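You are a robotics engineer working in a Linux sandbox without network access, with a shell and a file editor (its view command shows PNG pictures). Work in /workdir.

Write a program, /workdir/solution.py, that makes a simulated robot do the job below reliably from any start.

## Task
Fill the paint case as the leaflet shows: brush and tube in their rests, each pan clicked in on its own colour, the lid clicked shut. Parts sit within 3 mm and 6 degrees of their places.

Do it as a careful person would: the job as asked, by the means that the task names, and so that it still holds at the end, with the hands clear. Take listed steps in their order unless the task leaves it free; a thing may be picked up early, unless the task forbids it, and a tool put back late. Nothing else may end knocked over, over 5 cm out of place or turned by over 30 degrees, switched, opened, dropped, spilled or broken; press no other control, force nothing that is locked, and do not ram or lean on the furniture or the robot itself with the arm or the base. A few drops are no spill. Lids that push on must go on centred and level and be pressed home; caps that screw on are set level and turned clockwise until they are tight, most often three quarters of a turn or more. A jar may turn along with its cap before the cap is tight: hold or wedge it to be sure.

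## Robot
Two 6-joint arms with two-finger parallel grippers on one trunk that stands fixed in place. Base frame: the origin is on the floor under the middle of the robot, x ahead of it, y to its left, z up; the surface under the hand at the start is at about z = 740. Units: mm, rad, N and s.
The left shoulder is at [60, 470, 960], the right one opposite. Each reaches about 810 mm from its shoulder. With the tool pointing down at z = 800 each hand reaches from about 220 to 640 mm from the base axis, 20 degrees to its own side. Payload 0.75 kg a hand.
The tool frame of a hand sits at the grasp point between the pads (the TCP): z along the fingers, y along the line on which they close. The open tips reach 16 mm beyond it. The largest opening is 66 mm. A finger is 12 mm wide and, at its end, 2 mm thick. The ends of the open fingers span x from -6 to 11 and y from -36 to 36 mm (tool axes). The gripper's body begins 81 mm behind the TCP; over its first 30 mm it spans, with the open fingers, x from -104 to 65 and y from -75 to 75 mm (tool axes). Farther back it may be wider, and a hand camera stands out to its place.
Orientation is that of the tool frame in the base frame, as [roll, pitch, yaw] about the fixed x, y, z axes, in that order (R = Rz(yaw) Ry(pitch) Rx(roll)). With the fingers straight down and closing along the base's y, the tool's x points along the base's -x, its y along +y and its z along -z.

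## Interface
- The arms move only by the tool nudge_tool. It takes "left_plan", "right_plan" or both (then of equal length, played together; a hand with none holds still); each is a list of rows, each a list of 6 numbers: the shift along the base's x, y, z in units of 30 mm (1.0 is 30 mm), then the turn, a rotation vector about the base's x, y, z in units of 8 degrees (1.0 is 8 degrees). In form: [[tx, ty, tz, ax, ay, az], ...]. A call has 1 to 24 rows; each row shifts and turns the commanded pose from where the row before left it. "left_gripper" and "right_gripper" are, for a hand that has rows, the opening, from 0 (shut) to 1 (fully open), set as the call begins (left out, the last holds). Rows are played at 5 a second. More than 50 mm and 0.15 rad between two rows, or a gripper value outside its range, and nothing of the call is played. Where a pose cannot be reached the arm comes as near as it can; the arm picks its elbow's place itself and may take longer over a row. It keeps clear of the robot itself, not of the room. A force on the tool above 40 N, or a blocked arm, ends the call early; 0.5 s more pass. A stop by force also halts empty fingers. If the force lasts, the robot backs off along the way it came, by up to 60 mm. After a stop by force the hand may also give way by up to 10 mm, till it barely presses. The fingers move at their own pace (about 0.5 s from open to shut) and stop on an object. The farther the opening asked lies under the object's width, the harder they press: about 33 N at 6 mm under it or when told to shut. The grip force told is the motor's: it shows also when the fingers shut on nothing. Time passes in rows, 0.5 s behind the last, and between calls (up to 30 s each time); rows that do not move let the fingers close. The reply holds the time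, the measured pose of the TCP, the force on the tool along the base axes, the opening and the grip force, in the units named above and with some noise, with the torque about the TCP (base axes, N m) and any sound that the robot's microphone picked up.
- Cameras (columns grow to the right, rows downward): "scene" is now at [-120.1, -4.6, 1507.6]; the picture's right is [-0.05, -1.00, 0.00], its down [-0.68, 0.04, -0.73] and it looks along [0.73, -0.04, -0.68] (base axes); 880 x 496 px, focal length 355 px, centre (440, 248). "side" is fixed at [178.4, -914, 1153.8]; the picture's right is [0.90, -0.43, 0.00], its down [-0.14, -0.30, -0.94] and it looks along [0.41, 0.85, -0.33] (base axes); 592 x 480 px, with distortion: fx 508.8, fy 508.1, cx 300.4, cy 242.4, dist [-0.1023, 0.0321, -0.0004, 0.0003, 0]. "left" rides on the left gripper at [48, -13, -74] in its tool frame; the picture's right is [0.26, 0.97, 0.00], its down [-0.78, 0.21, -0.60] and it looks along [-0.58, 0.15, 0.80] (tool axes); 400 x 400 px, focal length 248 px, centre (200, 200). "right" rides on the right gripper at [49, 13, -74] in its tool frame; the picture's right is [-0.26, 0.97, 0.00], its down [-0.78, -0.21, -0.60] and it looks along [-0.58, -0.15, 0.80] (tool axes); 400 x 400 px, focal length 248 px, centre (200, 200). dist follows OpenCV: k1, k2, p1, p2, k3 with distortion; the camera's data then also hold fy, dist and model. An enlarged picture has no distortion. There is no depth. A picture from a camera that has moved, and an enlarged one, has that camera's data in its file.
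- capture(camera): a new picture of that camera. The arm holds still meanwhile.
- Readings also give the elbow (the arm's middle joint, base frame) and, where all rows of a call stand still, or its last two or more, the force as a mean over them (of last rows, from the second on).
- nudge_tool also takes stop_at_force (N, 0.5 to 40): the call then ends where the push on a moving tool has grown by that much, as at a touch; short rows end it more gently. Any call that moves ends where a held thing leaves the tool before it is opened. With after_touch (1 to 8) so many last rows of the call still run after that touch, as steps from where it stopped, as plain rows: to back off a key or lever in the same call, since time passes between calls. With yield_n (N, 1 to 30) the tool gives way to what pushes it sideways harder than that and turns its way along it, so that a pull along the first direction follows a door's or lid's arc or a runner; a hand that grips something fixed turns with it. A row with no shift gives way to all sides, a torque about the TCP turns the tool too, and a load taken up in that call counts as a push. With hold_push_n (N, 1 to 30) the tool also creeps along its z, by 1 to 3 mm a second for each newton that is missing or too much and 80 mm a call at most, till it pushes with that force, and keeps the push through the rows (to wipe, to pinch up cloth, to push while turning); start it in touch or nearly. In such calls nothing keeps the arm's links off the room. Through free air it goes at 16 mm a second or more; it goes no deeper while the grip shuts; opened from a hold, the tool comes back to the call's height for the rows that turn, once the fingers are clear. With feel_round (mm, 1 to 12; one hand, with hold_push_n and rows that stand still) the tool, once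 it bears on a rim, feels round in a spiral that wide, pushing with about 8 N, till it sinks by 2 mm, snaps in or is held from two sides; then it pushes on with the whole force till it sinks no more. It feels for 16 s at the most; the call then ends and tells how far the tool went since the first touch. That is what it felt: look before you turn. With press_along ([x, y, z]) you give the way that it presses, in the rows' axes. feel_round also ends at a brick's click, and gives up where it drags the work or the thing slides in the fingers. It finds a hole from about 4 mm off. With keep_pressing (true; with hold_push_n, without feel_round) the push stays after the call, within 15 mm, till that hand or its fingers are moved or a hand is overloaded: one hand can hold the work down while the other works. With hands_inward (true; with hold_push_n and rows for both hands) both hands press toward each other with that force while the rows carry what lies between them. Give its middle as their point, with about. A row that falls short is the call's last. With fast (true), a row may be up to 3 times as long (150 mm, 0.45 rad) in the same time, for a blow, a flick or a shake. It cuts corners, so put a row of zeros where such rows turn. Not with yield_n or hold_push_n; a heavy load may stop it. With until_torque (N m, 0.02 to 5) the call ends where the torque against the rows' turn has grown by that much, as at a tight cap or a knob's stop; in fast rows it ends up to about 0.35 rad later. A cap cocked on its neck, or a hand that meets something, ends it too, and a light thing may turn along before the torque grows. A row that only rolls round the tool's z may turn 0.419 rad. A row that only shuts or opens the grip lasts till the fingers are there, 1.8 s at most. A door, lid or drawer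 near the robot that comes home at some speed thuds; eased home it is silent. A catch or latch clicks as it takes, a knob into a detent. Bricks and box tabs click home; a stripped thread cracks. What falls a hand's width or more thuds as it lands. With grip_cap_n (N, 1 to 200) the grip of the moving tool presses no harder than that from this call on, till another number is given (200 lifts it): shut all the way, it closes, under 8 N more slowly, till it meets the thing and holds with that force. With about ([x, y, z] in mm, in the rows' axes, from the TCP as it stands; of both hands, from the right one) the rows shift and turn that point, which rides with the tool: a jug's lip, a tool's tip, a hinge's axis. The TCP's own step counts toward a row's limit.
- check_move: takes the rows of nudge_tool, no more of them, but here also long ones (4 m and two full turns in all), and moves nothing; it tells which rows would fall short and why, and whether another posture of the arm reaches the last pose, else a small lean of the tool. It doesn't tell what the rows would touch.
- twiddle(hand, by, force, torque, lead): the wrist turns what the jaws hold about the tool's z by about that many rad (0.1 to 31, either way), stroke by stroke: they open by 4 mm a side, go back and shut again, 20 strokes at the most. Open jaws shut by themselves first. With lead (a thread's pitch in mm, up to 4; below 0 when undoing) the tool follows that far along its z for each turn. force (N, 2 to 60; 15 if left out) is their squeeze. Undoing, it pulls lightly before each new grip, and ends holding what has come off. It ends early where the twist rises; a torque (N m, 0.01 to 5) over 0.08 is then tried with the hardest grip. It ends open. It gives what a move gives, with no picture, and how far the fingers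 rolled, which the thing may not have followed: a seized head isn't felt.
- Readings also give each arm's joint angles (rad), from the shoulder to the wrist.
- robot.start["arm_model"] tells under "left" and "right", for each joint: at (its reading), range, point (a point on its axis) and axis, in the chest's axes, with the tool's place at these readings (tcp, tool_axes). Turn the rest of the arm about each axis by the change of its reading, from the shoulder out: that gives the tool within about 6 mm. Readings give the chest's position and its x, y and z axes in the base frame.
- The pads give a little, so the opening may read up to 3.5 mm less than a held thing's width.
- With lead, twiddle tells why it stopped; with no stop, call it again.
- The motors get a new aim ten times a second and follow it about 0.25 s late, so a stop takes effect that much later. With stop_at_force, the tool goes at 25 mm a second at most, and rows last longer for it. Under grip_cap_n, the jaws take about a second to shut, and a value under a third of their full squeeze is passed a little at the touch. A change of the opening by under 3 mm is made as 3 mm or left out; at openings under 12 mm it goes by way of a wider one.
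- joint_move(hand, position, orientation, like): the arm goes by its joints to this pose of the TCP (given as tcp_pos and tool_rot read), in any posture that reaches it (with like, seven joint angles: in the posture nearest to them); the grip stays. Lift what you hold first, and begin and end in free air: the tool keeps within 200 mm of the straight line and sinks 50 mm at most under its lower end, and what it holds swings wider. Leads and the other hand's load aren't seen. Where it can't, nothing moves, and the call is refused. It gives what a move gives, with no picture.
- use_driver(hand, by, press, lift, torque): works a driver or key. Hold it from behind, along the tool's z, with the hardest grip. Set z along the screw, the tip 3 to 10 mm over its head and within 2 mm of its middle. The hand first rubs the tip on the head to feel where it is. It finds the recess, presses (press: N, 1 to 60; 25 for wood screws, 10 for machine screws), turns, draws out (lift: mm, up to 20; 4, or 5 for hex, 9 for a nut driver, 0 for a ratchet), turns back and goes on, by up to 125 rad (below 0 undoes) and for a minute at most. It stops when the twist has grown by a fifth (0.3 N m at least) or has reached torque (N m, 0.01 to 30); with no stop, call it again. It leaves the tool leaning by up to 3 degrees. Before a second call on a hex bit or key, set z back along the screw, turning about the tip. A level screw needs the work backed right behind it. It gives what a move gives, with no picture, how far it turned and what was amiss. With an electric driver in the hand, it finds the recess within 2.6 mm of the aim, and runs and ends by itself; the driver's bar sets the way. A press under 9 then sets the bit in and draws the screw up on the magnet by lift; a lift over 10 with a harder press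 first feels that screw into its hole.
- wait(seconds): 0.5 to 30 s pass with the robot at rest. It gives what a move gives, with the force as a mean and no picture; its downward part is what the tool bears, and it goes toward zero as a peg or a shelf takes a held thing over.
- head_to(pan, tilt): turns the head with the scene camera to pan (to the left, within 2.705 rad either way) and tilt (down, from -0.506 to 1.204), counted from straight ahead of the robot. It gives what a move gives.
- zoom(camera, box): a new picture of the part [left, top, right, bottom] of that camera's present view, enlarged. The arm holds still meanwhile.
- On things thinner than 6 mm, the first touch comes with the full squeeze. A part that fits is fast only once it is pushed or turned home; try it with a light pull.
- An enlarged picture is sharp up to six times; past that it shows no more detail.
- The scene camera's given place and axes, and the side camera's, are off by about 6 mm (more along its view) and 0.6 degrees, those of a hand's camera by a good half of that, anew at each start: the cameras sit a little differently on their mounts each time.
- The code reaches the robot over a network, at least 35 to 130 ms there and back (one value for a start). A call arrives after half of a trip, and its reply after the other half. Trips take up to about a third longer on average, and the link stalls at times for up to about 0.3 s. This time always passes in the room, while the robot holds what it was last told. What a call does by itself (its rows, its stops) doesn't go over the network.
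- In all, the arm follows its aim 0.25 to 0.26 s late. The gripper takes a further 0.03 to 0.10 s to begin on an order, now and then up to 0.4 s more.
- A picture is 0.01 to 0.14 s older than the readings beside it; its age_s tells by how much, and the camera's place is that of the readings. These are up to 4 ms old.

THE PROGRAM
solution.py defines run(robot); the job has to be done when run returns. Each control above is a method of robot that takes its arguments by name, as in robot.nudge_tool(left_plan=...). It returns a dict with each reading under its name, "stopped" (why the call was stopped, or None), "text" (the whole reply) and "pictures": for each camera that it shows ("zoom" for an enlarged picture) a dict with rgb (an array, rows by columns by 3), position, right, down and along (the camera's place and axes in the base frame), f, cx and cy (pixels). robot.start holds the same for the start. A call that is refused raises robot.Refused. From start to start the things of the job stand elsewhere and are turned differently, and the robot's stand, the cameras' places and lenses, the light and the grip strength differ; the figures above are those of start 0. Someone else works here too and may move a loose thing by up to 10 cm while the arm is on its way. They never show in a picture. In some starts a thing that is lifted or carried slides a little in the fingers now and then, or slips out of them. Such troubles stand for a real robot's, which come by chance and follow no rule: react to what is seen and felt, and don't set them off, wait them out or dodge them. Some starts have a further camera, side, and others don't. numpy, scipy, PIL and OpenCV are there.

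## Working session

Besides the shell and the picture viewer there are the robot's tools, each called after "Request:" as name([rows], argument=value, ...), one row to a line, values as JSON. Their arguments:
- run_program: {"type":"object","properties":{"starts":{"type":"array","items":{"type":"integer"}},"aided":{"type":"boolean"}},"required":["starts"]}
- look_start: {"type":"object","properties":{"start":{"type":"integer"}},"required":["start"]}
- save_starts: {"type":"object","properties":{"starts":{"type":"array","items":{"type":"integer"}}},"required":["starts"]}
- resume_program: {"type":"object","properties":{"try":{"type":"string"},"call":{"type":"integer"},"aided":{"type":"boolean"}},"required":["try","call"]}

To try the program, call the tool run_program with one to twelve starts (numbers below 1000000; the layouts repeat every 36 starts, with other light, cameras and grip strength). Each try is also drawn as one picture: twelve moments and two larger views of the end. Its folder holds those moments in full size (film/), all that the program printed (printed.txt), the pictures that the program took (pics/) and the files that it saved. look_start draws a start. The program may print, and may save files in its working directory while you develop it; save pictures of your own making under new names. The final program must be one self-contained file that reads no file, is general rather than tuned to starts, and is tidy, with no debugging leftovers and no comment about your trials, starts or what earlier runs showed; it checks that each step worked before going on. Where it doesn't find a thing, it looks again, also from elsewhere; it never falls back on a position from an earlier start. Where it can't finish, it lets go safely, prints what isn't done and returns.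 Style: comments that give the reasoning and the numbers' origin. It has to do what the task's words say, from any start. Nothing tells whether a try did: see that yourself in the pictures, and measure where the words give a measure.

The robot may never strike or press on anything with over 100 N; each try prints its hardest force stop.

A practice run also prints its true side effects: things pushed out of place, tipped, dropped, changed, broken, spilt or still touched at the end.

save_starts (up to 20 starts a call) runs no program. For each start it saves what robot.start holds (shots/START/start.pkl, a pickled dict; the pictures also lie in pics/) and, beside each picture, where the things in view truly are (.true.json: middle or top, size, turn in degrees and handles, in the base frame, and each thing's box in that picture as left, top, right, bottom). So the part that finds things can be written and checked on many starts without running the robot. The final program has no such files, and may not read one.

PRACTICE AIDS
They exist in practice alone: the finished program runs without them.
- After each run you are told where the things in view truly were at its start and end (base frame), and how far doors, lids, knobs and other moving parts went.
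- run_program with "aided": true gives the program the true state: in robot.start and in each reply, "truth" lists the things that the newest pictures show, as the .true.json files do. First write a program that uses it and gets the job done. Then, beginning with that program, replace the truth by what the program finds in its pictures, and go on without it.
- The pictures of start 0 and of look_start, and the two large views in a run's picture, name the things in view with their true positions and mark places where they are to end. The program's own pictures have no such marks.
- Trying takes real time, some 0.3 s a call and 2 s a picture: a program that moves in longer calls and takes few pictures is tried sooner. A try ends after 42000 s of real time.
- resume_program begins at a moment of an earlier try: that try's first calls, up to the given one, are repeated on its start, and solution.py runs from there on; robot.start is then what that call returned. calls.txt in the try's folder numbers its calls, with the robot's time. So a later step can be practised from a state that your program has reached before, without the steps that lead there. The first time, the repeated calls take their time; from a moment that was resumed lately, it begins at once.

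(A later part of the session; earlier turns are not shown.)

```bash
cd /workdir; ls; ls dev; wc -l dev/p*.py; cat dev/p1_arm.py
```

```text
dev
dev_v1
dev_v2
mont.py
pics
runs
shots
solution.py
start0
summ.py
__pycache__
a1.py
build.sh
close.pkl
core.py
harness.py
heldstat.py
k2.py
kin.py
lowstat.py
p1_arm.py
p2_vision.py
p3_eye.py
p4_plan.py
p5_job.py
pnp.py
raw.py
soft.py
soft2.py
soft3.py
sol_job.py
t1.py
t10.py
t11.py
t12.py
t2.py
t20.py
t21.py
t22.py
t23.py
t24.py
t25.py
t26.py
t27.py
t28.py
t3.py
t30.py
t31.py
t32.py
t33.py
t34.py
t35.py
t36.py
t4.py
t5.py
t6.py
t7.py
t8.py
t9.py
u.py
  286 dev/p1_arm.py
  358 dev/p2_vision.py
   89 dev/p3_eye.py
  176 dev/p4_plan.py
  409 dev/p5_job.py
   59 dev/pnp.py
 1377 total
import re
from collections import namedtuple

import cv2
import numpy as np
from scipy.optimize import least_squares
from scipy.spatial.transform import Rotation


class Trouble(Exception):
    """A step did not go as planned; the job looks again and retries."""


# ---------------------------------------------------------------- geometry

def turn(vector):
    return cv2.Rodrigues(np.asarray(vector, float))[0]


def turn_vector(matrix):
    return Rotation.from_matrix(matrix).as_rotvec()


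def about_x(a):
    return np.array([[1, 0, 0], [0, np.cos(a), -np.sin(a)], [0, np.sin(a), np.cos(a)]])


def about_y(a):
    return np.array([[np.cos(a), 0, np.sin(a)], [0, 1, 0], [-np.sin(a), 0, np.cos(a)]])


def about_z(a):
    return np.array([[np.cos(a), -np.sin(a), 0], [np.sin(a), np.cos(a), 0], [0, 0, 1]])


def frame(position=(0, 0, 0), axes=np.eye(3)):
    pose = np.eye(4)
    pose[:3, :3], pose[:3, 3] = axes, position
    return pose


def flat(x, y, z, yaw=0.0):
    return frame((x, y, z), about_z(yaw))


def offset(six):
    """The pose of a shift (first three numbers) and a rotation vector (last three)."""
    return frame(six[:3], turn(six[3:]))


def difference(pose, other):
    """The six numbers for which pose @ offset(six) is other."""
    between = inverse(pose) @ other
    return np.r_[between[:3, 3], turn_vector(between[:3, :3])]


def inverse(pose):
    return frame(-pose[:3, 3] @ pose[:3, :3], pose[:3, :3].T)


def apply(pose, points):
    return points @ pose[:3, :3].T + pose[:3, 3]


def raised(pose, by):
    return frame((0, 0, by)) @ pose


def backed(hand, by):
    return hand @ frame((0, 0, -by))


def yaw_of(pose):
    return np.arctan2(pose[1, 0], pose[0, 0])


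def wrap(angle):
    return (angle + np.pi) % (2 * np.pi) - np.pi


def leaning(azimuth, lean, spin=0.0):
    """Tool axes with the fingers leaning from straight down toward an azimuth."""
    return about_z(azimuth) @ about_y(np.pi - lean) @ about_z(spin)


norm, rad = np.linalg.norm, np.radians


# ---------------------------------------------------------------- the arms

# The middle of the fingers' ends in the tool frame. All hand poses below refer to this point.
TIP = frame((3.6, 0, 16.75))
FULL_OPENING = 66.0
# The fingertips travel at this height, well over the lid's handle at 781.
SAFE_HEIGHT = 830.0

# The soft joints, shoulder to wrist, measured with the hand 540 mm out: how far the command has
# to lead a joint to carry the arm's weight (SAG) and to beat its friction (PLAY), in rad, and
# how stiff the joint is, in N mm per rad.
SAG = np.array([0, -21.3, -8.3, 0, -0.5, 0]) * 1e-3
PLAY = np.array([2, 15.2, 6.8, 1.7, 4.8, 1.9]) * 1e-3
STIFFNESS = np.array([200, 300, 230, 60, 80, 40]) * 1e3


class Arm:
    """One arm in closed form, with its soft joints made to arrive where they are sent.

    Joint angles are as read, with the waist and the two rolls counted the left arm's way.
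    `errors` is what the true angles have on top; the calibration finds it.
    """

    def __init__(self, robot, side):
        self.robot, self.side = robot, side
        model = robot.start["arm_model"][side]
        points = np.array(model["point"])
        upper = points[3] - points[1]
        self.shoulder = points[1] + robot.start["chest position"]
        self.lengths = norm([upper, points[5] - points[3], model["tcp"] - points[5]], axis=1)
        self.crank = np.arctan2(np.cross((0, 0, 1), upper) @ model["axis"][1], upper[2]) - model["at"][1]
        self.limits = np.array(model["range"])[[0, 1, 3, 4, 5, 6]]
        # The elbow and the wrist are kept bent, away from where the arm would change its posture.
        self.limits[2, 0], self.limits[4, 0] = self.crank + 0.2, 0.2
        self.errors = np.zeros(6)
        self.command, self.aim, self.parked = None, None, False
        # The piece that the hand works on, and its pose in the hand while it is gripped.
        self.piece, self.held = None, None
        self.take(robot.start)

    # -- kinematics

    def forward(self, q):
        waist = about_z(-q[0])
        forearm = waist @ about_y(q[1] + q[2])
        tool = forearm @ about_z(-q[3]) @ about_y(q[4]) @ about_z(-q[5])
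        upper = waist @ about_y(q[1] + self.crank)
        return frame(self.shoulder + self.lengths @ [upper[:, 2], forearm[:, 2], tool[:, 2]], tool)

    def backward(self, tool):
        a, b, c = self.lengths
        wrist = tool[:3, 3] - c * tool[:3, 2] - self.shoulder
        d = norm(wrist)
        slope = np.arccos(wrist[2] / d)
        upper = slope - np.arccos(min(1, (a * a + d * d - b * b) / (2 * a * d)))
        forearm = slope + np.arccos(min(1, (b * b + d * d - a * a) / (2 * b * d)))
        waist = -np.arctan2(wrist[1], wrist[0])
        rest = (about_z(-waist) @ about_y(forearm)).T @ tool[:3, :3]
        return np.array([waist, upper - self.crank, forearm - upper + self.crank,
                         -np.arctan2(rest[1, 2], rest[0, 2]), np.arccos(rest[2, 2]),
                         -np.arctan2(rest[2, 1], -rest[2, 0])])

    def hand_at(self, q):
        return self.forward(q + self.errors) @ TIP

    def joints_for(self, hand):
        return self.backward(hand @ inverse(TIP)) - self.errors

    def room(self, q):
        """How far (rad) a posture, or the worst of a path, is from the joints' limits."""
        return min((q - self.limits[:, 0]).min(), (self.limits[:, 1] - q).min())

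    def levers(self, q):
        """The fingertips' shift for each joint's turn, mm per rad, one row a joint."""
        here = self.hand_at(q)[:3, 3]
        return np.array([self.hand_at(q + step)[:3, 3] - here for step in np.eye(6) * 1e-5]) * 1e5

    def bearing(self, point):
        return np.arctan2(point[1] - self.shoulder[1], point[0] - self.shoulder[0])

    # -- readings

    def take(self, reply):
        axes = Rotation.from_euler("xyz", reply[self.side + "_tool_rot"]).as_matrix()
        self.q = self.backward(frame(reply[self.side + "_tcp_pos"], axes))
        self.width = reply[self.side + "_width"]
        # A catch snaps as it takes, and pops as it lets go again.
        for sound in re.findall("snap|click|pop", " ".join(re.findall("heard:.*", reply["text"]))):
            if self.piece is not None and self.piece.clicks:
                self.piece.seated = sound != "pop"

    @property
    def hand(self):
        return self.hand_at(self.q)

    def holds(self):
        """Whether the piece is between the fingers. The pads give, so they read up to 3.5 mm under its width."""
        return self.held is not None and abs(self.width - self.piece.width + 1.5) < 3

    # -- moving

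    def lead(self, q, heading=0):
        """The joint command that holds the arm at q, or drives it there with the joints' heading."""
        load = np.ones(6)
        load[1] = norm(self.forward(q)[:2, 3] - self.shoulder[:2]) / 540
        return q + SAG * load + heading * PLAY * (0.25 + 0.75 * load)

    def send(self, commands, **options):
        """Play joint commands as rows. Rows are relative, so the commanded pose is kept count of."""
        rows = []
        for q in np.clip(np.unwrap([self.aim, *commands], axis=0)[1:], *self.limits.T):
            goal = self.forward(q)
            shift = goal[:3, 3] - self.command[:3, 3]
            swing = turn_vector(goal[:3, :3] @ self.command[:3, :3].T)
            parts = int(max(norm(shift) / 48, norm(swing) / 0.14)) + 1
            rows += [(np.r_[shift / 30, swing / rad(8)] / parts).round(7).tolist()] * parts
            self.command, self.aim = goal, q
        self.parked = False
        for first in range(0, len(rows), 24):
            reply = self.robot.nudge_tool(**{self.side + "_plan": rows[first:first + 24]}, **options)
            self.take(reply)
            if reply["stopped"] or "out of reach" in reply["text"]:
                self.command, self.aim = self.forward(self.q), self.q
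                raise Trouble(f"the {self.side} arm stopped: {reply['stopped'] or 'out of reach'}")

    def follow(self, path, opening=None):
        """Drive the joints along a path and leave them in the middle of their play, where they don't creep."""
        commands, heading, last = [], np.zeros(6), self.q
        for q in path:
            heading = np.where(abs(q - last) > 1e-5, np.sign(q - last), heading)
            commands.append(self.lead(q, heading))
            last = q
        options = {} if opening is None else {self.side + "_gripper": opening / FULL_OPENING}
        self.send(commands + [commands[-1], self.lead(last)], **options)

    def line(self, start, goal, long_way=False):
        """Joint angles along a straight line on which a level load stays level."""
        change = goal[:3, :3] @ start[:3, :3].T
        yaw = np.arctan2(change[1, 0] - change[0, 1], change[0, 0] + change[1, 1])
        swing = turn_vector(about_z(-yaw) @ change)
        yaw -= long_way * np.copysign(2 * np.pi, yaw)
        shift = goal[:3, 3] - start[:3, 3]
        count = int(max(norm(shift) / 20, (abs(yaw) + norm(swing)) / 0.08)) + 4
        hands = [frame(start[:3, 3] + t * shift, about_z(t * yaw) @ turn(t * swing) @ start[:3, :3])
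                 for t in eased(count)]
        return np.unwrap([self.joints_for(hand) for hand in hands], axis=0)[1:]

    def go(self, *hands, opening=None):
        """Straight lines through the given hand poses."""
        self.follow(np.vstack([self.line(*ends) for ends in zip((self.hand,) + hands, hands)]), opening)

    def settle(self, hand, within):
        """Correct what a move has left over, and return the shift that remains."""
        for _ in range(3):
            if norm(self.hand[:3, 3] - hand[:3, 3]) > within:
                self.follow([self.joints_for(hand)])
        return self.hand[:3, 3] - hand[:3, 3]

    def swing(self, hand, opening=None):
        """Take the empty hand to a pose by the joints, up and over everything on the table."""
        stops = [raised(pose, max(0, SAFE_HEIGHT - pose[2, 3])) for pose in (self.hand, hand)] + [hand]
        path = [self.q]
        for stop in stops:
            change = self.joints_for(stop) - path[-1]
            count = max(norm(stop[:3, 3] - self.hand_at(path[-1])[:3, 3]) / 26, abs(change).max() / 0.1)
            if count > 0.01:
                path += list(path[-1] + eased(int(count) + 3)[1:, None] * change)
        self.follow(path, opening)

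    def grip(self, opening, force=200):
        """Move the fingers alone."""
        self.send([self.aim] * 3, **{self.side + "_gripper": opening / FULL_OPENING}, grip_cap_n=force)

    def press(self, hand, force):
        """Press straight down at a hand pose: the command leads each joint by its torque over its stiffness."""
        q = self.joints_for(hand)
        give = self.levers(q) @ (0, 0, -force) / STIFFNESS
        self.send([self.lead(q, np.tanh(give / 0.01)) + give] * 2)

    def jump(self, q):
        """An absolute move in free air, after which the commanded pose is known for sure."""
        tool, side = self.forward(q), np.sign(self.shoulder[1])
        self.take(self.robot.joint_move(hand=self.side, position=tool[:3, 3].tolist(),
                                        orientation=Rotation.from_matrix(tool[:3, :3]).as_euler("xyz").tolist(),
                                        like=np.insert(q * (side, 1, 1, side, 1, side), 2, 0).tolist()))
        self.command, self.aim = tool, q

    def park(self):
        """Out of the scene camera's view and of the other arm's way."""
        if not self.parked:
            if self.command is not None:
                self.swing(raised(self.hand, max(0, 900 - self.hand[2, 3])))
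            self.jump(self.backward(frame((250, 450 * np.sign(self.shoulder[1]), 1020), leaning(0, 0))))
            self.parked = True


def eased(count):
    return (1 - np.cos(np.arange(count + 1) / count * np.pi)) / 2
```

```bash
cd /workdir; cat dev/p2_vision.py
```

```text
# ---------------------------------------------------------------- the things

TABLE = 740.0

# Colours as shares of the table's colour in the same picture, which cancels light and camera.
COLOURS = {
    "yellow": (1.31, 1.10, 0.25), "orange": (1.31, 0.66, 0.28), "red": (1.12, 0.32, 0.30),
    "pink": (1.29, 0.56, 0.96), "purple": (0.62, 0.38, 0.87), "blue": (0.31, 0.45, 0.98),
    "teal": (0.27, 0.80, 0.83), "green": (0.34, 0.79, 0.42), "brown": (0.65, 0.43, 0.32),
    "black": (0.28, 0.27, 0.28), "grey": (0.72, 0.69, 0.72), "white": (1.30, 1.24, 1.22),
    "tray": (0.84, 0.94, 1.05), "navy": (0.28, 0.44, 0.75), "band": (0.24, 0.39, 0.40),
    "bristle": (1.28, 1.10, 0.87),
}

# The case's frame lies in the middle of its floor, x along the rows. The leaflet's view from above:
ROWS = {36: ("yellow", "orange", "red", "pink", "purple", "blue"),
        -36: ("teal", "green", "brown", "black", "grey", "white")}
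WELLS = {colour: (38 * (i - 2.5), y) for y, row in ROWS.items() for i, colour in enumerate(row)}
CASE_FLOOR, TRAY_FLOOR = TABLE + 6, TABLE + 4
FILLED = -1


def drum(radius, *heights):
    a = np.arange(48) * np.pi / 24
    return np.vstack([np.c_[radius * np.cos(a), radius * np.sin(a), np.full(48, z)] for z in heights])


def rod(*sections):
    """A body of revolution along x, from (x, radius) pairs."""
    return np.vstack([drum(radius, x) for x, radius in sections])[:, [2, 0, 1]]


def box(xs, ys, zs):
    return np.array([(x, y, z) for x in xs for y in ys for z in zs], float)


def finger(opening, side, lengths):
    """A finger's four corners at these distances from its end, in the hand's frame."""
    end = box((-4.8, 4.8), (0, 2), (0,))
    slopes = np.array([(-0.354, 0.097, -1), (-0.354, 0.403, -1), (0.212, 0.097, -1), (0.212, 0.403, -1)])
    return (np.vstack([end + length * slopes for length in lengths]) + (0, opening / 2, 0)) * (1, side, 1)


class Thing:
    """Something on the table, with its last known pose.

    parts are what the cameras go by: convex bodies as (corner points, colour). solids are what the
    hand must miss: (corner points, wall thickness or FILLED). level is the height of the thing's
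    frame where it lies at first.
    """

    def __init__(self, name, parts, level=0.0, solids=(), pose=None):
        self.name, self.parts, self.level, self.solids, self.pose = name, parts, level, solids, pose

    def probes(self):
        """Points that must show a part's colour (weight above 0), and points round it that must not."""
        points, colours, weights = [], [], []
        a = np.arange(12) * np.pi / 6
        around = np.c_[np.cos(a), np.sin(a), 0 * a]
        around /= abs(around).max(1, keepdims=True)
        for corners, colour in self.parts:
            middle, half = (corners.max(0) + corners.min(0)) / 2, np.ptp(corners, axis=0) / 2
            spokes = corners[np.linspace(0, len(corners), 8, endpoint=False).astype(int)] - middle
            points += [middle + spokes * np.maximum(0.8, 1 - 3 / (half + 1e-9)), middle + 0.3 * spokes[::2],
                       middle + around * (half + half[2] + 3)]
            colours += [COLOURS[colour]] * 24
            weights += [1] * 12 + [-1] * 12
        return np.vstack(points), np.array(colours), np.array(weights) * 2 / len(weights)


PAN_TOP, DOT = drum(14, 7), drum(10, -7)
PAN_BODY = np.vstack([drum(14.75, -6.7, 6), PAN_TOP])
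TUBE = [(rod((-33, 6.85), (-12, 6.85)), "white"), (rod((-12, 6.85), (7.7, 6.85)), "band"),
        (rod((7.7, 6.85), (20.5, 6.85), (23, 5.8)), "white"), (rod((23, 6), (33, 6)), "black")]
BRUSH = [(rod((-42, 4.8), (0, 5), (30, 4.8), (55, 4.1), (73, 3.2), (76, 1)), "green"),
         (rod((-76, 2), (-66, 4.5), (-59, 4.5)), "bristle")]
# The lid is clear, all but its handle. That one's sides look pale at a glancing angle; then its
# rounded top gives the outline.
HANDLE_TOP = np.vstack([box((-x, x), (-y, y), (z,)) for x, y, z in
                        ((31.2, 4.6, 34.8), (29, 6.8, 34.8), (30.6, 6.2, 35.5), (29.8, 5.4, 36.9))])
HANDLE = [(HANDLE_TOP, "navy"), (np.vstack([HANDLE_TOP, HANDLE_TOP[:12] - (0, 0, 12.3)]), "navy")]


# The plates across the middle of the case, as x: (half length, height): two rests for the brush,
# a divider, two rests for the tube.
PLATES = {-73: (8.5, 7.5), -4.5: (8.5, 7.5), 44.5: (9, 9.5), 70: (10.5, 9.5), 96: (10.5, 9.5)}
FOOTPRINT = box((-128, 128), (-67, 67), (0,))
CASE_SOLIDS = ([(FOOTPRINT, FILLED), (box((-123, 123), (-62, 62), (5,)), 2)]
               + [(drum(16.4, 4.5) + (x, y, 0), 2) for x, y in WELLS.values()]
               + [(box((x - 1, x + 1), (-half, half), (top,)), FILLED) for x, (half, top) in PLATES.items()])
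TRAY_SOLIDS = [(box((-144, 144), (-140, 140), (0,)), FILLED), (box((-141, 141), (-137, 137), (10,)), 5)]
TRAY_RESTS = [(box((95, 115), (y - 3, y + 3), (10,)), FILLED) for y in (82, 13, -71.5, -97.5)]


class Case(Thing):
    def __init__(self, pieces):
        self.name, self.level, self.solids, self.pose = "case", CASE_FLOOR, CASE_SOLIDS, None
        self.pans = [piece for piece in pieces if piece.name in WELLS]

    @property
    def parts(self):
        """The dots, or the pans that cover them. White on the white floor has no edge to go by."""
        return [(apply(pan.seat, PAN_TOP if pan.seated else DOT), pan.name) for pan in self.pans if pan.name != "white"]

    def covers(self, points):
        return (abs(apply(inverse(self.pose), points)[..., :2]) < FOOTPRINT[-1, :2]).all(-1)


class Piece(Thing):
    """A thing that goes into the case.

    seat is its place in the case's frame, size is (length, the width that the fingers close on,
    the height of its frame over its underside), grasps are hand poses in its own frame, and turns
    are the rotations that leave it looking the same.
    """

    def __init__(self, name, parts, level, seat, size, grasps, turns, solids=()):
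        super().__init__(name, parts, level, solids)
        self.seat, self.grasps = frame(seat), grasps
        self.body = np.vstack([corners for corners, _ in parts])
        self.length, self.width, self.depth = size
        self.turns = [frame(axes=axes) for axes in turns]
        self.clicks, self.long = name not in ("tube", "brush"), name not in WELLS
        self.seated = False


def pinch(point, lean, depth, azimuth=0.0):
    """The hand with its pads on a point, closing level, and the lowest corner of its fingers
    (they end 9.6 mm wide) so much deeper."""
    return frame(point, leaning(azimuth, lean)) @ frame((0, 0, (depth - 4.8 * abs(np.sin(lean))) / np.cos(lean)))


LEANS = rad([-10, 0, 8, 15, 20, 25, 30, 35, 40])


def pan(colour):
    # The fingers reach 6.5 mm under the top, which leaves them 3 mm over the well's ring.
    grasps = [pinch((0, 0, 7), lean, 6.5) for lean in LEANS]
    return Piece(colour, [(PAN_TOP, colour), (PAN_BODY, colour)], TRAY_FLOOR + 7, (*WELLS[colour], 7),
                 (30, 30, 7), grasps, [about_z(a) for a in rad(np.arange(0, 360, 10))])


def stick(name, parts, level, x, size):
    # Well past the axis, or the round body would be squeezed out downward.
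    grasps = [pinch((0, 0, 0), lean, 5, end) for lean in LEANS for end in (0, np.pi)]
    return Piece(name, parts, level, (x, 0, 9), size, grasps, [about_x(a) for a in rad(np.arange(-40, 41, 5))])


def all_pieces():
    """In the leaflet's order. Within one of its steps the order is free, and keeps each arm at work longer."""
    order = "red yellow orange blue purple pink green teal brown grey white black"
    lid = Piece("lid", HANDLE, TRAY_FLOOR, (0, 0, 0), (256, 13, 0),
                [pinch((0, 0, 31), lean, 4.5) for lean in LEANS[:6]],
                [about_z(0), about_z(np.pi)], [(FOOTPRINT + (0, 0, 22), FILLED)])
    return ([stick("tube", TUBE, TRAY_FLOOR + 8.5, 83.3, (66, 14, 7)),
             stick("brush", BRUSH, TRAY_FLOOR + 10, -39, (152, 10, 5))]
            + [pan(colour) for colour in order.split()] + [lid])


# ---------------------------------------------------------------- seeing

class View:
    """A picture and the pose of its camera (axes: right, down, along)."""

    def __init__(self, rgb, f, centre, pose):
        self.rgb, self.f, self.centre, self.pose = rgb.astype(np.float32), f, np.array(centre), pose
        self.white = np.median(self.rgb[:len(rgb) // 3], axis=(0, 1))

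    def project(self, points):
        local = apply(inverse(self.pose), points)
        return self.centre + self.f * local[..., :2] / np.maximum(local[..., 2:], 1)

    def on_level(self, pixels, z):
        rays = np.c_[(pixels - self.centre) / self.f, np.ones(len(pixels))] @ self.pose[:3, :3].T
        return self.pose[:3, 3] + rays * ((z - self.pose[2, 3]) / np.minimum(rays[:, 2], -1e-3))[:, None]

    def at(self, pixels):
        """The colours at these pixels (rows by columns by 2), NaN where nothing is to be seen."""
        return cv2.remap(self.rgb, (pixels - 0.5).astype(np.float32), None, cv2.INTER_LINEAR,
                         borderValue=(np.nan,) * 3)

    def hide(self, points):
        """Blank out what a convex body covers."""
        hull = cv2.convexHull(self.project(points).astype(np.int32))
        cv2.fillConvexPoly(self.rgb, hull, (np.nan,) * 3)

    def likeness(self, seen, colour, shade=0.0):
        """From 0 to 1. Light changes brightness a lot and hue little, least of all that of greys.

        With shade, a strong colour may also be much darker, as it is under the gripper.
        """
        wanted = np.log(np.minimum(colour, 255 / self.white) + 0.08).astype(np.float32)
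        ratio = np.log(seen / self.white + 0.08) - wanted
        brightness = ratio.mean(-1)
        hue = (ratio ** 2).sum(-1) - 3 * brightness ** 2
        strength = wanted.std(-1)
        brightness /= 0.3 + shade * strength * (brightness < 0)
        return np.exp(-0.5 * (hue / (0.06 + 0.28 * strength) ** 2 + brightness ** 2))

    def scores(self, thing, poses):
        """How well the thing's colours fit at each pose; what is out of sight counts as a poor fit."""
        points, colours, weights = thing.probes()
        placed = (poses[:, :3, :3] @ points.T + poses[:, :3, 3:]).transpose(0, 2, 1)
        alike = self.likeness(self.at(self.project(placed)), colours)
        return np.where(np.isnan(alike), np.where(weights > 0, 0.3, 0.1), alike) @ weights

    def anneal(self, thing, poses, scatter):
        """Scatter the best poses in the thing's own plane (x, y, yaw), ever more finely, and return the winner."""
        random = np.random.default_rng(0)
        for scale in 1, 0.5, 0.25, 0.12:
            best = poses[np.argsort(-self.scores(thing, poses))[:12]]
            x, y, a = (random.normal(size=(480, 3)) * scale * scatter).T
            poses = np.vstack([best, np.resize(best, (480, 4, 4)) @ flats(x, y, 0, a)])
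        scores = self.scores(thing, poses)
        return poses[scores.argmax()], scores.max()

    def search(self, thing, allowed):
        """The thing's best level pose among the allowed places on the table, and its score."""
        random = np.random.default_rng(0)
        pixels = np.mgrid[:self.rgb.shape[1]:3, :self.rgb.shape[0]:3].reshape(2, -1).T
        pixels = pixels[allowed(self.on_level(pixels, thing.level))]
        if not len(pixels):
            return flat(0, 0, thing.level), 0
        poses = []
        for corners, colour in thing.parts:
            # Each part is tried where its colour shows, with the thing turned any way about it.
            odds = np.nan_to_num(self.likeness(self.rgb[pixels[:, 1], pixels[:, 0]], COLOURS[colour])) ** 2
            odds = odds.astype(float) + 1e-9
            chosen = random.choice(pixels, 8000 // len(thing.parts), p=odds / odds.sum())
            x, y, _ = self.on_level(chosen + 0.5, thing.level + corners[:, 2].mean()).T
            poses.append(flats(x, y, thing.level, random.uniform(-np.pi, np.pi, len(x)))
                         @ flat(*-corners[:, :2].mean(0), 0))
        return self.anneal(thing, np.vstack(poses), (5, 5, 0.08))

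    def trays(self):
        """The two trays: large patches that are bluer than the table (blue over red is 1.25 times its)."""
        spots = np.stack(np.mgrid[200:800:2, -700:700:2, TABLE + 12:TABLE + 13], -1)[:, :, 0]
        colours = np.nan_to_num(self.at(self.project(spots))) / self.white
        blue = (colours[..., 2] > 1.12 * colours[..., 0]).astype(np.uint8)
        patches = cv2.findContours(cv2.morphologyEx(blue, cv2.MORPH_OPEN, np.ones((5, 5))),
                                   cv2.RETR_EXTERNAL, cv2.CHAIN_APPROX_NONE)[0]
        trays = []
        for patch in sorted(patches, key=cv2.contourArea)[-2:]:
            (x, y), _, angle = cv2.minAreaRect(spots[patch[:, 0, 1], patch[:, 0, 0], :2].astype(np.float32))
            # The near wall's outside shows too, and draws the middle 4 mm toward the robot.
            pose = flat(x + 4, y, TRAY_FLOOR, wrap(4 * rad(angle)) / 4)
            trays.append(Thing("tray", [], solids=TRAY_SOLIDS + TRAY_RESTS * int(y > 0), pose=pose))
        return trays

    def outline(self, thing, pose):
        """Points along each part's outline, with their normals in the picture and the part's colour."""
        points, normals, colours = [], [], []
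        for corners, colour in thing.parts:
            pixels = self.project(apply(pose, corners)).astype(np.float32)
            order = cv2.convexHull(pixels, returnPoints=False)[:, 0]
            order = np.r_[order, order[0]]
            sides = np.diff(pixels[order], axis=0)
            run = np.r_[0, np.cumsum(norm(sides, axis=1))]
            marks = np.linspace(0, run[-1], int(np.clip(run[-1] / 4, 16, 160)), endpoint=False)
            side = sides[np.searchsorted(run, marks, "right") - 1]
            points.append(np.column_stack([np.interp(marks, run, axis) for axis in corners[order].T]))
            normals.append(side[:, ::-1] * (1, -1) / norm(side, axis=1, keepdims=True))
            colours += [COLOURS[colour]] * len(marks)
        return np.vstack(points), np.vstack(normals), np.array(colours)

    def edges(self, pixels, normals, colours, reach):
        """The edges along each normal: where they lie, and their merit (0 to 1, NaN if out of sight).

        An edge is a peak of change in linear light. It has merit if it stands out from the grain
        (about 4 % of the light) and has the part's colour on its inner side.
        """
        steps = np.arange(-int(2 * reach) - 4, int(2 * reach) + 5) / 2
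        profiles = self.at(pixels[:, None] + steps[:, None] * normals[:, None])
        light = (profiles / 255) ** 2.2
        steep = norm(light[:, 4:-2] + light[:, 5:-1] - light[:, 2:-4] - light[:, 1:-5], axis=2)
        before, top, after = steep[:, :-2], steep[:, 1:-1], steep[:, 2:]
        contrast = top / (light[:, 4:-4].sum(2) + 0.1)
        merit = contrast ** 2 / (contrast ** 2 + 0.12 ** 2) * ((top >= before) & (top > after))
        merit *= self.likeness(profiles[:, :-8], colours[:, None], shade=1.5) ** 0.4
        between = (after - before) / np.maximum(2 * top - before - after, 1e-6) / 4
        return steps[4:-4] + np.clip(np.nan_to_num(between), -0.25, 0.25), merit

    def fit(self, thing, pose, doubt, expected=None, reach=5):
        """Fit the outline, starting at a pose that is less than reach (mm) off.

        doubt says how far each of the six numbers may be from the expected pose. Each point is
        drawn to all the edges near it, and what counts as near shrinks step by step.
        """
        expected = pose if expected is None else expected
        change, prior = difference(expected, pose), 1 / np.square(doubt)
        start = np.clip(0.5 * reach * self.f / norm(pose[:3, 3] - self.pose[:3, 3]), 1, 12)
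        for width in np.geomspace(start, 0.6, 5):
            points, normals, colours = self.outline(thing, expected @ offset(change))

            def across(six):
                return (self.project(apply(expected @ offset(six), points)) * normals).sum(1)

            where, merit = self.edges(self.project(apply(expected @ offset(change), points)),
                                      normals, colours, 2.5 * width + 1)
            shown = ~np.isnan(merit[:, merit.shape[1] // 2])
            slopes = np.array([across(change + 1e-4 * step) - across(change) for step in np.eye(6)]).T * 1e4
            moved = np.zeros(6)
            for _ in range(4):
                gaps = where - (slopes @ moved)[:, None]
                pulls = np.nan_to_num(merit) * np.exp(-0.5 * (gaps / width) ** 2)
                support = pulls.sum(1)
                pulls /= support[:, None] + 0.15
                # Neighbouring points err alike, so each counts as if it were a pixel off.
                covariance = np.linalg.inv(slopes.T * pulls.sum(1) @ slopes + np.diag(prior))
                moved += covariance @ (slopes.T @ (pulls * gaps).sum(1) - prior * (change + moved))
            change = change + moved
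        good = (support > 0.2).sum()
        return Sighting(expected @ offset(change), covariance, good / max(shown.sum(), 1), good)

    def spot(self, thing, allowed, doubt):
        """The pose of a thing that may be anywhere among the allowed places, or None."""
        pose, score = self.search(thing, allowed)
        seen = self.fit(thing, pose, doubt)
        return seen.pose if score > 0.3 and seen.share > 0.45 else None

    def locate(self, thing, expected, doubt):
        """Find a thing near where it is expected: by colour, then by outline from a few places round that."""
        pose, _ = self.anneal(thing, expected[None], np.take(doubt, (0, 1, 5)))
        steps = [step for step in np.diag(np.minimum(doubt, (3, 3, 0, 0.2, 0.2, 0))) if step.max() > 0.1]
        starts = [pose] + [pose @ offset(sign * step) for step in steps for sign in (1, -1)]
        return max((self.fit(thing, start, doubt, expected) for start in starts), key=lambda seen: seen.count)


# A fitted pose, its covariance, and the share and number of outline points that lie on an edge.
Sighting = namedtuple("Sighting", "pose covariance share count")


def flats(x, y, z, yaw):
    poses = np.tile(np.eye(4), (len(x), 1, 1))
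    poses[:, 0, 3], poses[:, 1, 3], poses[:, 2, 3] = x, y, z
    poses[:, 0, 0] = poses[:, 1, 1] = np.cos(yaw)
    poses[:, 0, 1], poses[:, 1, 0] = -np.sin(yaw), np.sin(yaw)
    return poses


def camera_pose(picture):
    axes = np.column_stack([picture["right"], picture["down"], picture["along"]])
    return frame(picture["position"], Rotation.from_matrix(axes).as_matrix())


def mosaic(pictures):
    """Enlarged pictures of one camera, left to right, as one view."""
    first, last = pictures[0], pictures[-1]
    height, width = first["rgb"].shape[:2]
    canvas = np.zeros((height, int(first["cx"] + width - last["cx"]) - 4, 3), np.uint8)
    for picture in pictures:
        scale = first["f"] / picture["f"]
        shift = [first[c] - 0.5 - scale * (picture[c] - 0.5) for c in ("cx", "cy")]
        cv2.warpAffine(picture["rgb"], np.c_[scale * np.eye(2), shift], canvas.shape[1::-1], canvas,
                       borderMode=cv2.BORDER_TRANSPARENT)
    return View(canvas, first["f"], (first["cx"], first["cy"]), camera_pose(first))
```

```bash
cd /workdir; cat dev/p3_eye.py dev/p4_plan.py
```

```text
# ---------------------------------------------------------------- the hand cameras

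class Eye:
    """The camera on one hand. Its pose comes from the corrected joints and the measured mount."""

    def __init__(self, arm):
        self.arm = arm
        self.told = inverse(arm.forward(arm.q)) @ camera_pose(arm.robot.start["pictures"][arm.side])
        self.mount = inverse(TIP) @ self.told
        self.fingers = None

    def view(self, picture, scene):
        """A picture as a view, in the colours of the scene camera's view of the same table."""
        self.arm.q = self.arm.backward(camera_pose(picture) @ inverse(self.told))
        view = View(picture["rgb"], picture["f"], (picture["cx"], picture["cy"]), self.arm.hand @ self.mount)
        pixels = np.mgrid[4:400:8, 4:110:8].reshape(2, -1).T
        spots = view.on_level(pixels, TABLE)[None]
        ratios = (view.at(pixels[None]) * scene.white / (scene.at(scene.project(spots)) + 1))[0]
        ratios = ratios[~np.isnan(ratios[:, 0]) & on_table(spots[0])]
        if len(ratios) > 50:
            view.white = np.median(ratios, axis=0)
        return view

    def look(self, scene):
        """A new view without the fingers, which hide much of it and are as dark as the black pan."""
        view = self.view(self.arm.robot.capture(camera=self.arm.side)["pictures"][self.arm.side], scene)
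        for side in 1, -1:
            view.hide(apply(self.arm.hand, finger(self.arm.width - 1, side, (-0.5, 75))))
        return view

    def find_fingers(self):
        """The camera sits some millimetres off its told place: the open fingers' outline says how.

        The fingers are dark and stand still, so the brighter of two pictures shows them best.
        """
        if self.arm.width < FULL_OPENING - 1:
            self.arm.grip(FULL_OPENING)
        first, second = (reply["pictures"][self.arm.side]
                         for reply in (self.arm.robot.start, self.arm.robot.capture(camera=self.arm.side)))
        self.mount = inverse(TIP) @ self.told
        view = View(np.maximum(first["rgb"], second["rgb"]), first["f"], (first["cx"], first["cy"]), self.mount)
        view.rgb = np.repeat(view.rgb.max(2, keepdims=True), 3, axis=2)
        view.white = np.full(3, 200.0)
        fingers = Thing("fingers", [(finger(FULL_OPENING, side, (0, 25)), "black") for side in (1, -1)])
        # First the shift that has the most light just outside the outline and the least just inside it.
        points, normals, _ = view.outline(fingers, np.eye(4))
        shifts = box(*[range(-12, 13)] * 3)
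        pixels = view.project(points + shifts[:, None])
        contrast = np.nansum(view.at(pixels + 2 * normals) - view.at(pixels - 2 * normals), axis=(1, 2))
        best = view.fit(fingers, frame(shifts[contrast.argmax()]), (3, 3, 5, 0.005, 0.005, 0.005), np.eye(4), 2)
        self.fingers = best._replace(pose=inverse(self.mount) @ best.pose)
        self.mount = inverse(self.fingers.pose)


def on_table(points):
    """The part of the table between the robot's plate and the leaflet, where the job's things can be."""
    return (points[..., 0] > 220) & (points[..., 0] < 725) & (abs(points[..., 1]) < 600)


def weighed(covariance, miss):
    return np.linalg.solve(np.linalg.cholesky(covariance), miss)


def calibrate(eyes, sightings, places):
    """Find the joints' errors and the cameras' mounts from sightings of the case.

    A sighting is (eye, joint angles, index of the case's place, the case as the camera saw it).
    places are (x, y, yaw) by the scene camera. Returns the places as fitted, and the worst miss.
    """
    # What the readings' steps of 1.5 mrad and the arm's flexing add to a sighting's own doubt.
    floor = np.diag(np.square([0.4, 0.4, 0.4, 0.002, 0.002, 0.002]))
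    first = 12 * len(eyes)

    def misses(x):
        rows = [((x[first:].reshape(-1, 3) - places) / (12, 12, 0.02)).ravel()]
        for eye, (errors, slip) in zip(eyes, x[:first].reshape(-1, 2, 6)):
            eye.arm.errors, eye.mount = errors, inverse(eye.fingers.pose @ offset(slip))
            rows += [errors / (0.02, 0.02, 0.02, 0.05, 0.03, 0.04), weighed(eye.fingers.covariance, slip)]
        for eye, q, index, seen in sightings:
            x_, y_, yaw = x[first:].reshape(-1, 3)[index]
            expected = inverse(eye.arm.hand_at(q) @ eye.mount) @ flat(x_, y_, CASE_FLOOR, yaw)
            rows.append(weighed(seen.covariance + floor, difference(seen.pose, expected)))
        return np.concatenate(rows)

    x = least_squares(misses, np.r_[np.zeros(first), np.ravel(places)], x_scale="jac").x
    worst = abs(misses(x)[-6 * len(sightings):]).max()
    return [flat(x_, y_, CASE_FLOOR, yaw) for x_, y_, yaw in x[first:].reshape(-1, 3)], worst


# ---------------------------------------------------------------- planning

class Ground:
    """The height of everything on the table, on a grid of 1 mm."""

    CORNER, SIZE = np.array([100, -700]), np.array([750, 1400])
    RADII = (1, 2, 3, 4, 6)

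    def __init__(self, things, taken=None):
        """`taken` is the thing to be gripped, whose own parts are no obstacle."""
        # The robot's plate with a margin, and the space that the leaflet leans into.
        solids = [(box((100, 195), (-700, 700), (850,)), FILLED), (box((775, 850), (-230, 230), (1000,)), FILLED)]
        for thing in things:
            parts = [] if thing is taken else [(corners, FILLED) for corners, _ in thing.parts]
            if thing.pose is not None:
                solids += [(apply(thing.pose, corners), wall) for corners, wall in [*thing.solids, *parts]]
        self.heights = np.full(self.SIZE, TABLE, np.float32)
        for corners, wall in sorted(solids, key=lambda solid: solid[0][:, 2].max()):
            hull = cv2.convexHull(np.column_stack(self.cells(corners)[::-1]))
            cv2.drawContours(self.heights, [hull], 0, corners[:, 2].max(), wall)
        self.grown = [cv2.dilate(self.heights, cv2.getStructuringElement(cv2.MORPH_ELLIPSE, (2 * r + 1,) * 2))
                      for r in self.RADII]
        self.free = cv2.distanceTransform((self.heights == TABLE).astype(np.uint8), cv2.DIST_L2, 5)

    def cells(self, points):
        cells = np.clip(np.rint(points[..., :2] - self.CORNER), 0, self.SIZE - 1).astype(np.int32)
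        return cells[..., 0], cells[..., 1]

    def clearance(self, points):
        """About how far the nearest of these points is from anything, downward or sideways."""
        cells, z = self.cells(points), points[:, 2]
        beside = [max(r, (z - grown[cells]).min()) for r, grown in zip(self.RADII, self.grown)]
        return min((z - self.heights[cells]).min(), *beside)

    def highest(self, start, goal, width):
        """The top of the things in a lane between two poses. None of them stands over 50 mm high."""
        lane = np.zeros(self.SIZE, np.uint8)
        cv2.line(lane, *(np.ravel(self.cells(pose[:3, 3]))[::-1].tolist() for pose in (start, goal)), 1, width)
        return self.heights[(lane > 0) & (self.heights < TABLE + 100)].max()


def hand_points(opening):
    """Points on the fingers, on the camera's front, on the gripper's body and on the wrist."""
    fingers = np.vstack([finger(opening, side, (0, 2, 4, 7, 10, 14, 19, 25, 35, 50, 70)) for side in (1, -1)])
    return np.vstack([fingers, (fingers + fingers[np.arange(len(fingers)) ^ 2]) / 2,
                      box((61,), (-25, 0, 25), (-80,)), box(np.linspace(-107, 61, 9), np.linspace(-75, 75, 9), (-98,)),
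                      box((-45, 45), (-45, 45), (-150, -217))])


def strain(arm, hand, ground, points, spare=0.02):
    """How awkward a hand pose is: 0 is upright and free, infinite is out of reach or in collision.

    spare is the room (rad) that the joints need beyond the pose.
    """
    q = arm.joints_for(hand)
    room = arm.room(q) - spare
    if not room > 0:
        return np.inf
    gap = ground.clearance(apply(hand, points))
    if gap < 0.3:
        return np.inf
    lean = np.arccos(np.clip(-hand[2, 2], -1, 1))
    return ((max(0, 0.1 - room) / 0.06) ** 2 + max(0, 4 - gap) ** 2 + (lean / 0.4) ** 2
            + 0.5 * q[3] ** 2 + 0.15 * q[5] ** 2)


# Pressing with 30 N takes a command 0.06 rad beyond the shoulder's pose.
PRESS_ROOM = 0.07
# How much wider than a thing the fingers open to let it go.
LOOSE = 7
# Ways for the fingers to come down round a thing, as (strain, how much wider they are, how far to
# one side, how far their sloping backs may brush past something). Beside a rim, one finger has to
# slip down 1 mm from the thing.
ENTRIES = [(0, 11, 0, 0)] + [(8 + 4 * brush, 7, side, brush) for brush in (0, 2, 5) for side in (2.5, -2.5)]

# Taking a piece with a grasp (a hand pose in its frame), at a hand pose and an opening, to a target.
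Move = namedtuple("Move", "strain arm grasp hand opening target")


def ranked(arm, piece, pose, grasp, ground, opening, spare):
    """The ways to hold a piece at a pose with a grasp, best first, as (strain, hand pose)."""
    points = hand_points(opening)
    hands = [pose @ same @ grasp for same in piece.turns]
    ways = [(strain(arm, hand, ground, points, spare), hand) for hand in hands]
    return sorted((way for way in ways if way[0] < np.inf), key=lambda way: way[0])


def plan_transfer(arm, piece, start, target, ground):
    """The best move with a grasp that serves both where the piece lies and at the target."""
    best = Move(np.inf, arm, None, None, None, target)
    puts = [(put, grasp) for grasp in piece.grasps
            for put, _ in ranked(arm, piece, target, grasp, ground, piece.width + LOOSE, PRESS_ROOM)[:1]]
    for extra, wider, side, brush in ENTRIES:
        for put, grasp in puts:
            if extra + put < best.strain:
                for take, hand in ranked(arm, piece, start, grasp @ frame((0, side, 0)), ground,
                                         piece.width + wider - 2 * brush, 0.02)[:1]:
                    if extra + put + take < best.strain:
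                        best = Move(extra + put + take, arm, grasp, hand, piece.width + wider, target)
    return best


def stopovers(arm, piece, ground):
    """Poses of the piece at the freest place on the bare table in front of an arm."""
    spots = box(range(290, 400, 10), np.sign(arm.shoulder[1]) * np.arange(150, 400, 10), (TABLE + piece.depth,))
    free = np.minimum(ground.free[ground.cells(spots)], piece.length / 2 + 35)
    return [flat(*spots[free.argmax()], yaw) for yaw in rad(np.arange(0, 360, 30)) if free.max() > piece.length / 2]


def plan_move(arms, piece, seat, ground):
    """The best move to the seat. Where no grasp suits both ends, the piece is laid down on the way."""
    moves = [plan_transfer(arm, piece, piece.pose, seat, ground) for arm in arms]
    if min(move.strain for move in moves) > 20:
        arm = nearest(arms, piece.pose)
        for stop in stopovers(arm, piece, ground):
            move = plan_transfer(arm, piece, piece.pose, stop, ground)
            if move.grasp is not None:
                onward = plan_transfer(arm, piece, stop, seat, ground)
                moves.append(move._replace(strain=move.strain + onward.strain + 5))
    move = min(moves, key=lambda move: move.strain)
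    if move.strain == np.inf:
        raise Trouble(f"there is no way to take the {piece.name}")
    return move


def nearest(arms, pose):
    return min(arms, key=lambda arm: norm(arm.shoulder - pose[:3, 3]))


def awkwardness(places, loads):
    """How badly each of these poses of the case suits the loads, which are (arm, piece).

    Upright fingers reach 600 mm from the shoulder; pans may go in leaning, the others hardly.
    Nearer than x = 300 the leaning wrist comes close to the robot's plate.
    """
    total = np.zeros(len(places))
    for arm, piece in loads:
        spots = (places @ piece.seat)[:, :2, 3]
        beyond = norm(spots - arm.shoulder[:2], axis=1) - 600
        total += np.maximum(0, beyond / 40 if piece.name in WELLS else (beyond + 45) / 25) ** 2
        total += np.maximum(0, (300 - spots[:, 0]) / 15) ** 2
    return total


def plan_slide(arms, case, trays, pieces):
    """Where to drag the case next: (arm, grip in the case's frame, goal), or None if it stands well."""
    loose = [piece for piece in pieces if piece.pose is not None and not piece.seated]
    loads = [(nearest(arms, piece.pose), piece) for piece in loose]
    x, y, a = np.mgrid[280:600:12, -150:151:12, -90:91:10].reshape(3, -1)
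    here = np.r_[case.pose[:2, 3], yaw_of(case.pose)]
    steps = np.c_[x, y, here[2] + rad(a)] - here
    effort = norm(steps * (1, 1, 100), axis=1) / 300
    gains = awkwardness(case.pose[None], loads) - effort - awkwardness(flats(x, y, 0, here[2] + rad(a)), loads)
    # The edge of the case keeps 14 mm from everything, or what it has now.
    corners = FOOTPRINT[[0, 1, 3, 2, 0]]
    edge = np.vstack([np.linspace(p, q, 20) for p, q in zip(corners, corners[1:])])
    floor, ground = Ground(trays + loose), Ground(trays + pieces + [case])
    needed = np.clip(floor.free[floor.cells(apply(case.pose, edge))].min() - 1, 1, 14)
    points = hand_points(14)
    grips = [(arm, pinch((plate, 0, 6), lean, 4, side), abs(plate) / 50 + (plate != 44.5))
             for arm in arms for plate in PLATES for lean in LEANS for side in (np.pi / 2, -np.pi / 2)]
    grips = [(strain(arm, case.pose @ grip, ground, points) + extra, arm, grip) for arm, grip, extra in grips]
    grips = sorted((grip for grip in grips if grip[0] < np.inf), key=lambda grip: grip[0])[:12]
    for index in np.argsort(-gains)[:(gains > 1.5).sum()]:
        x, y, yaw = (here + np.linspace(0, 1, 25)[:, None] * steps[index]).T
        way = flats(x, y, case.pose[2, 3], yaw)
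        if floor.free[floor.cells((way[:, :3, :3] @ edge.T + way[:, :3, 3:]).transpose(0, 2, 1))].min() < needed:
            continue
        for _, arm, grip in grips:
            if all(strain(arm, pose @ grip, floor, points) < 12 for pose in way[::-4]):
                path = np.array([arm.joints_for(pose @ grip) for pose in way])
                if abs(np.diff(path, axis=0)).max() < 0.5:
                    return arm, grip, way[-1]
    return None
```

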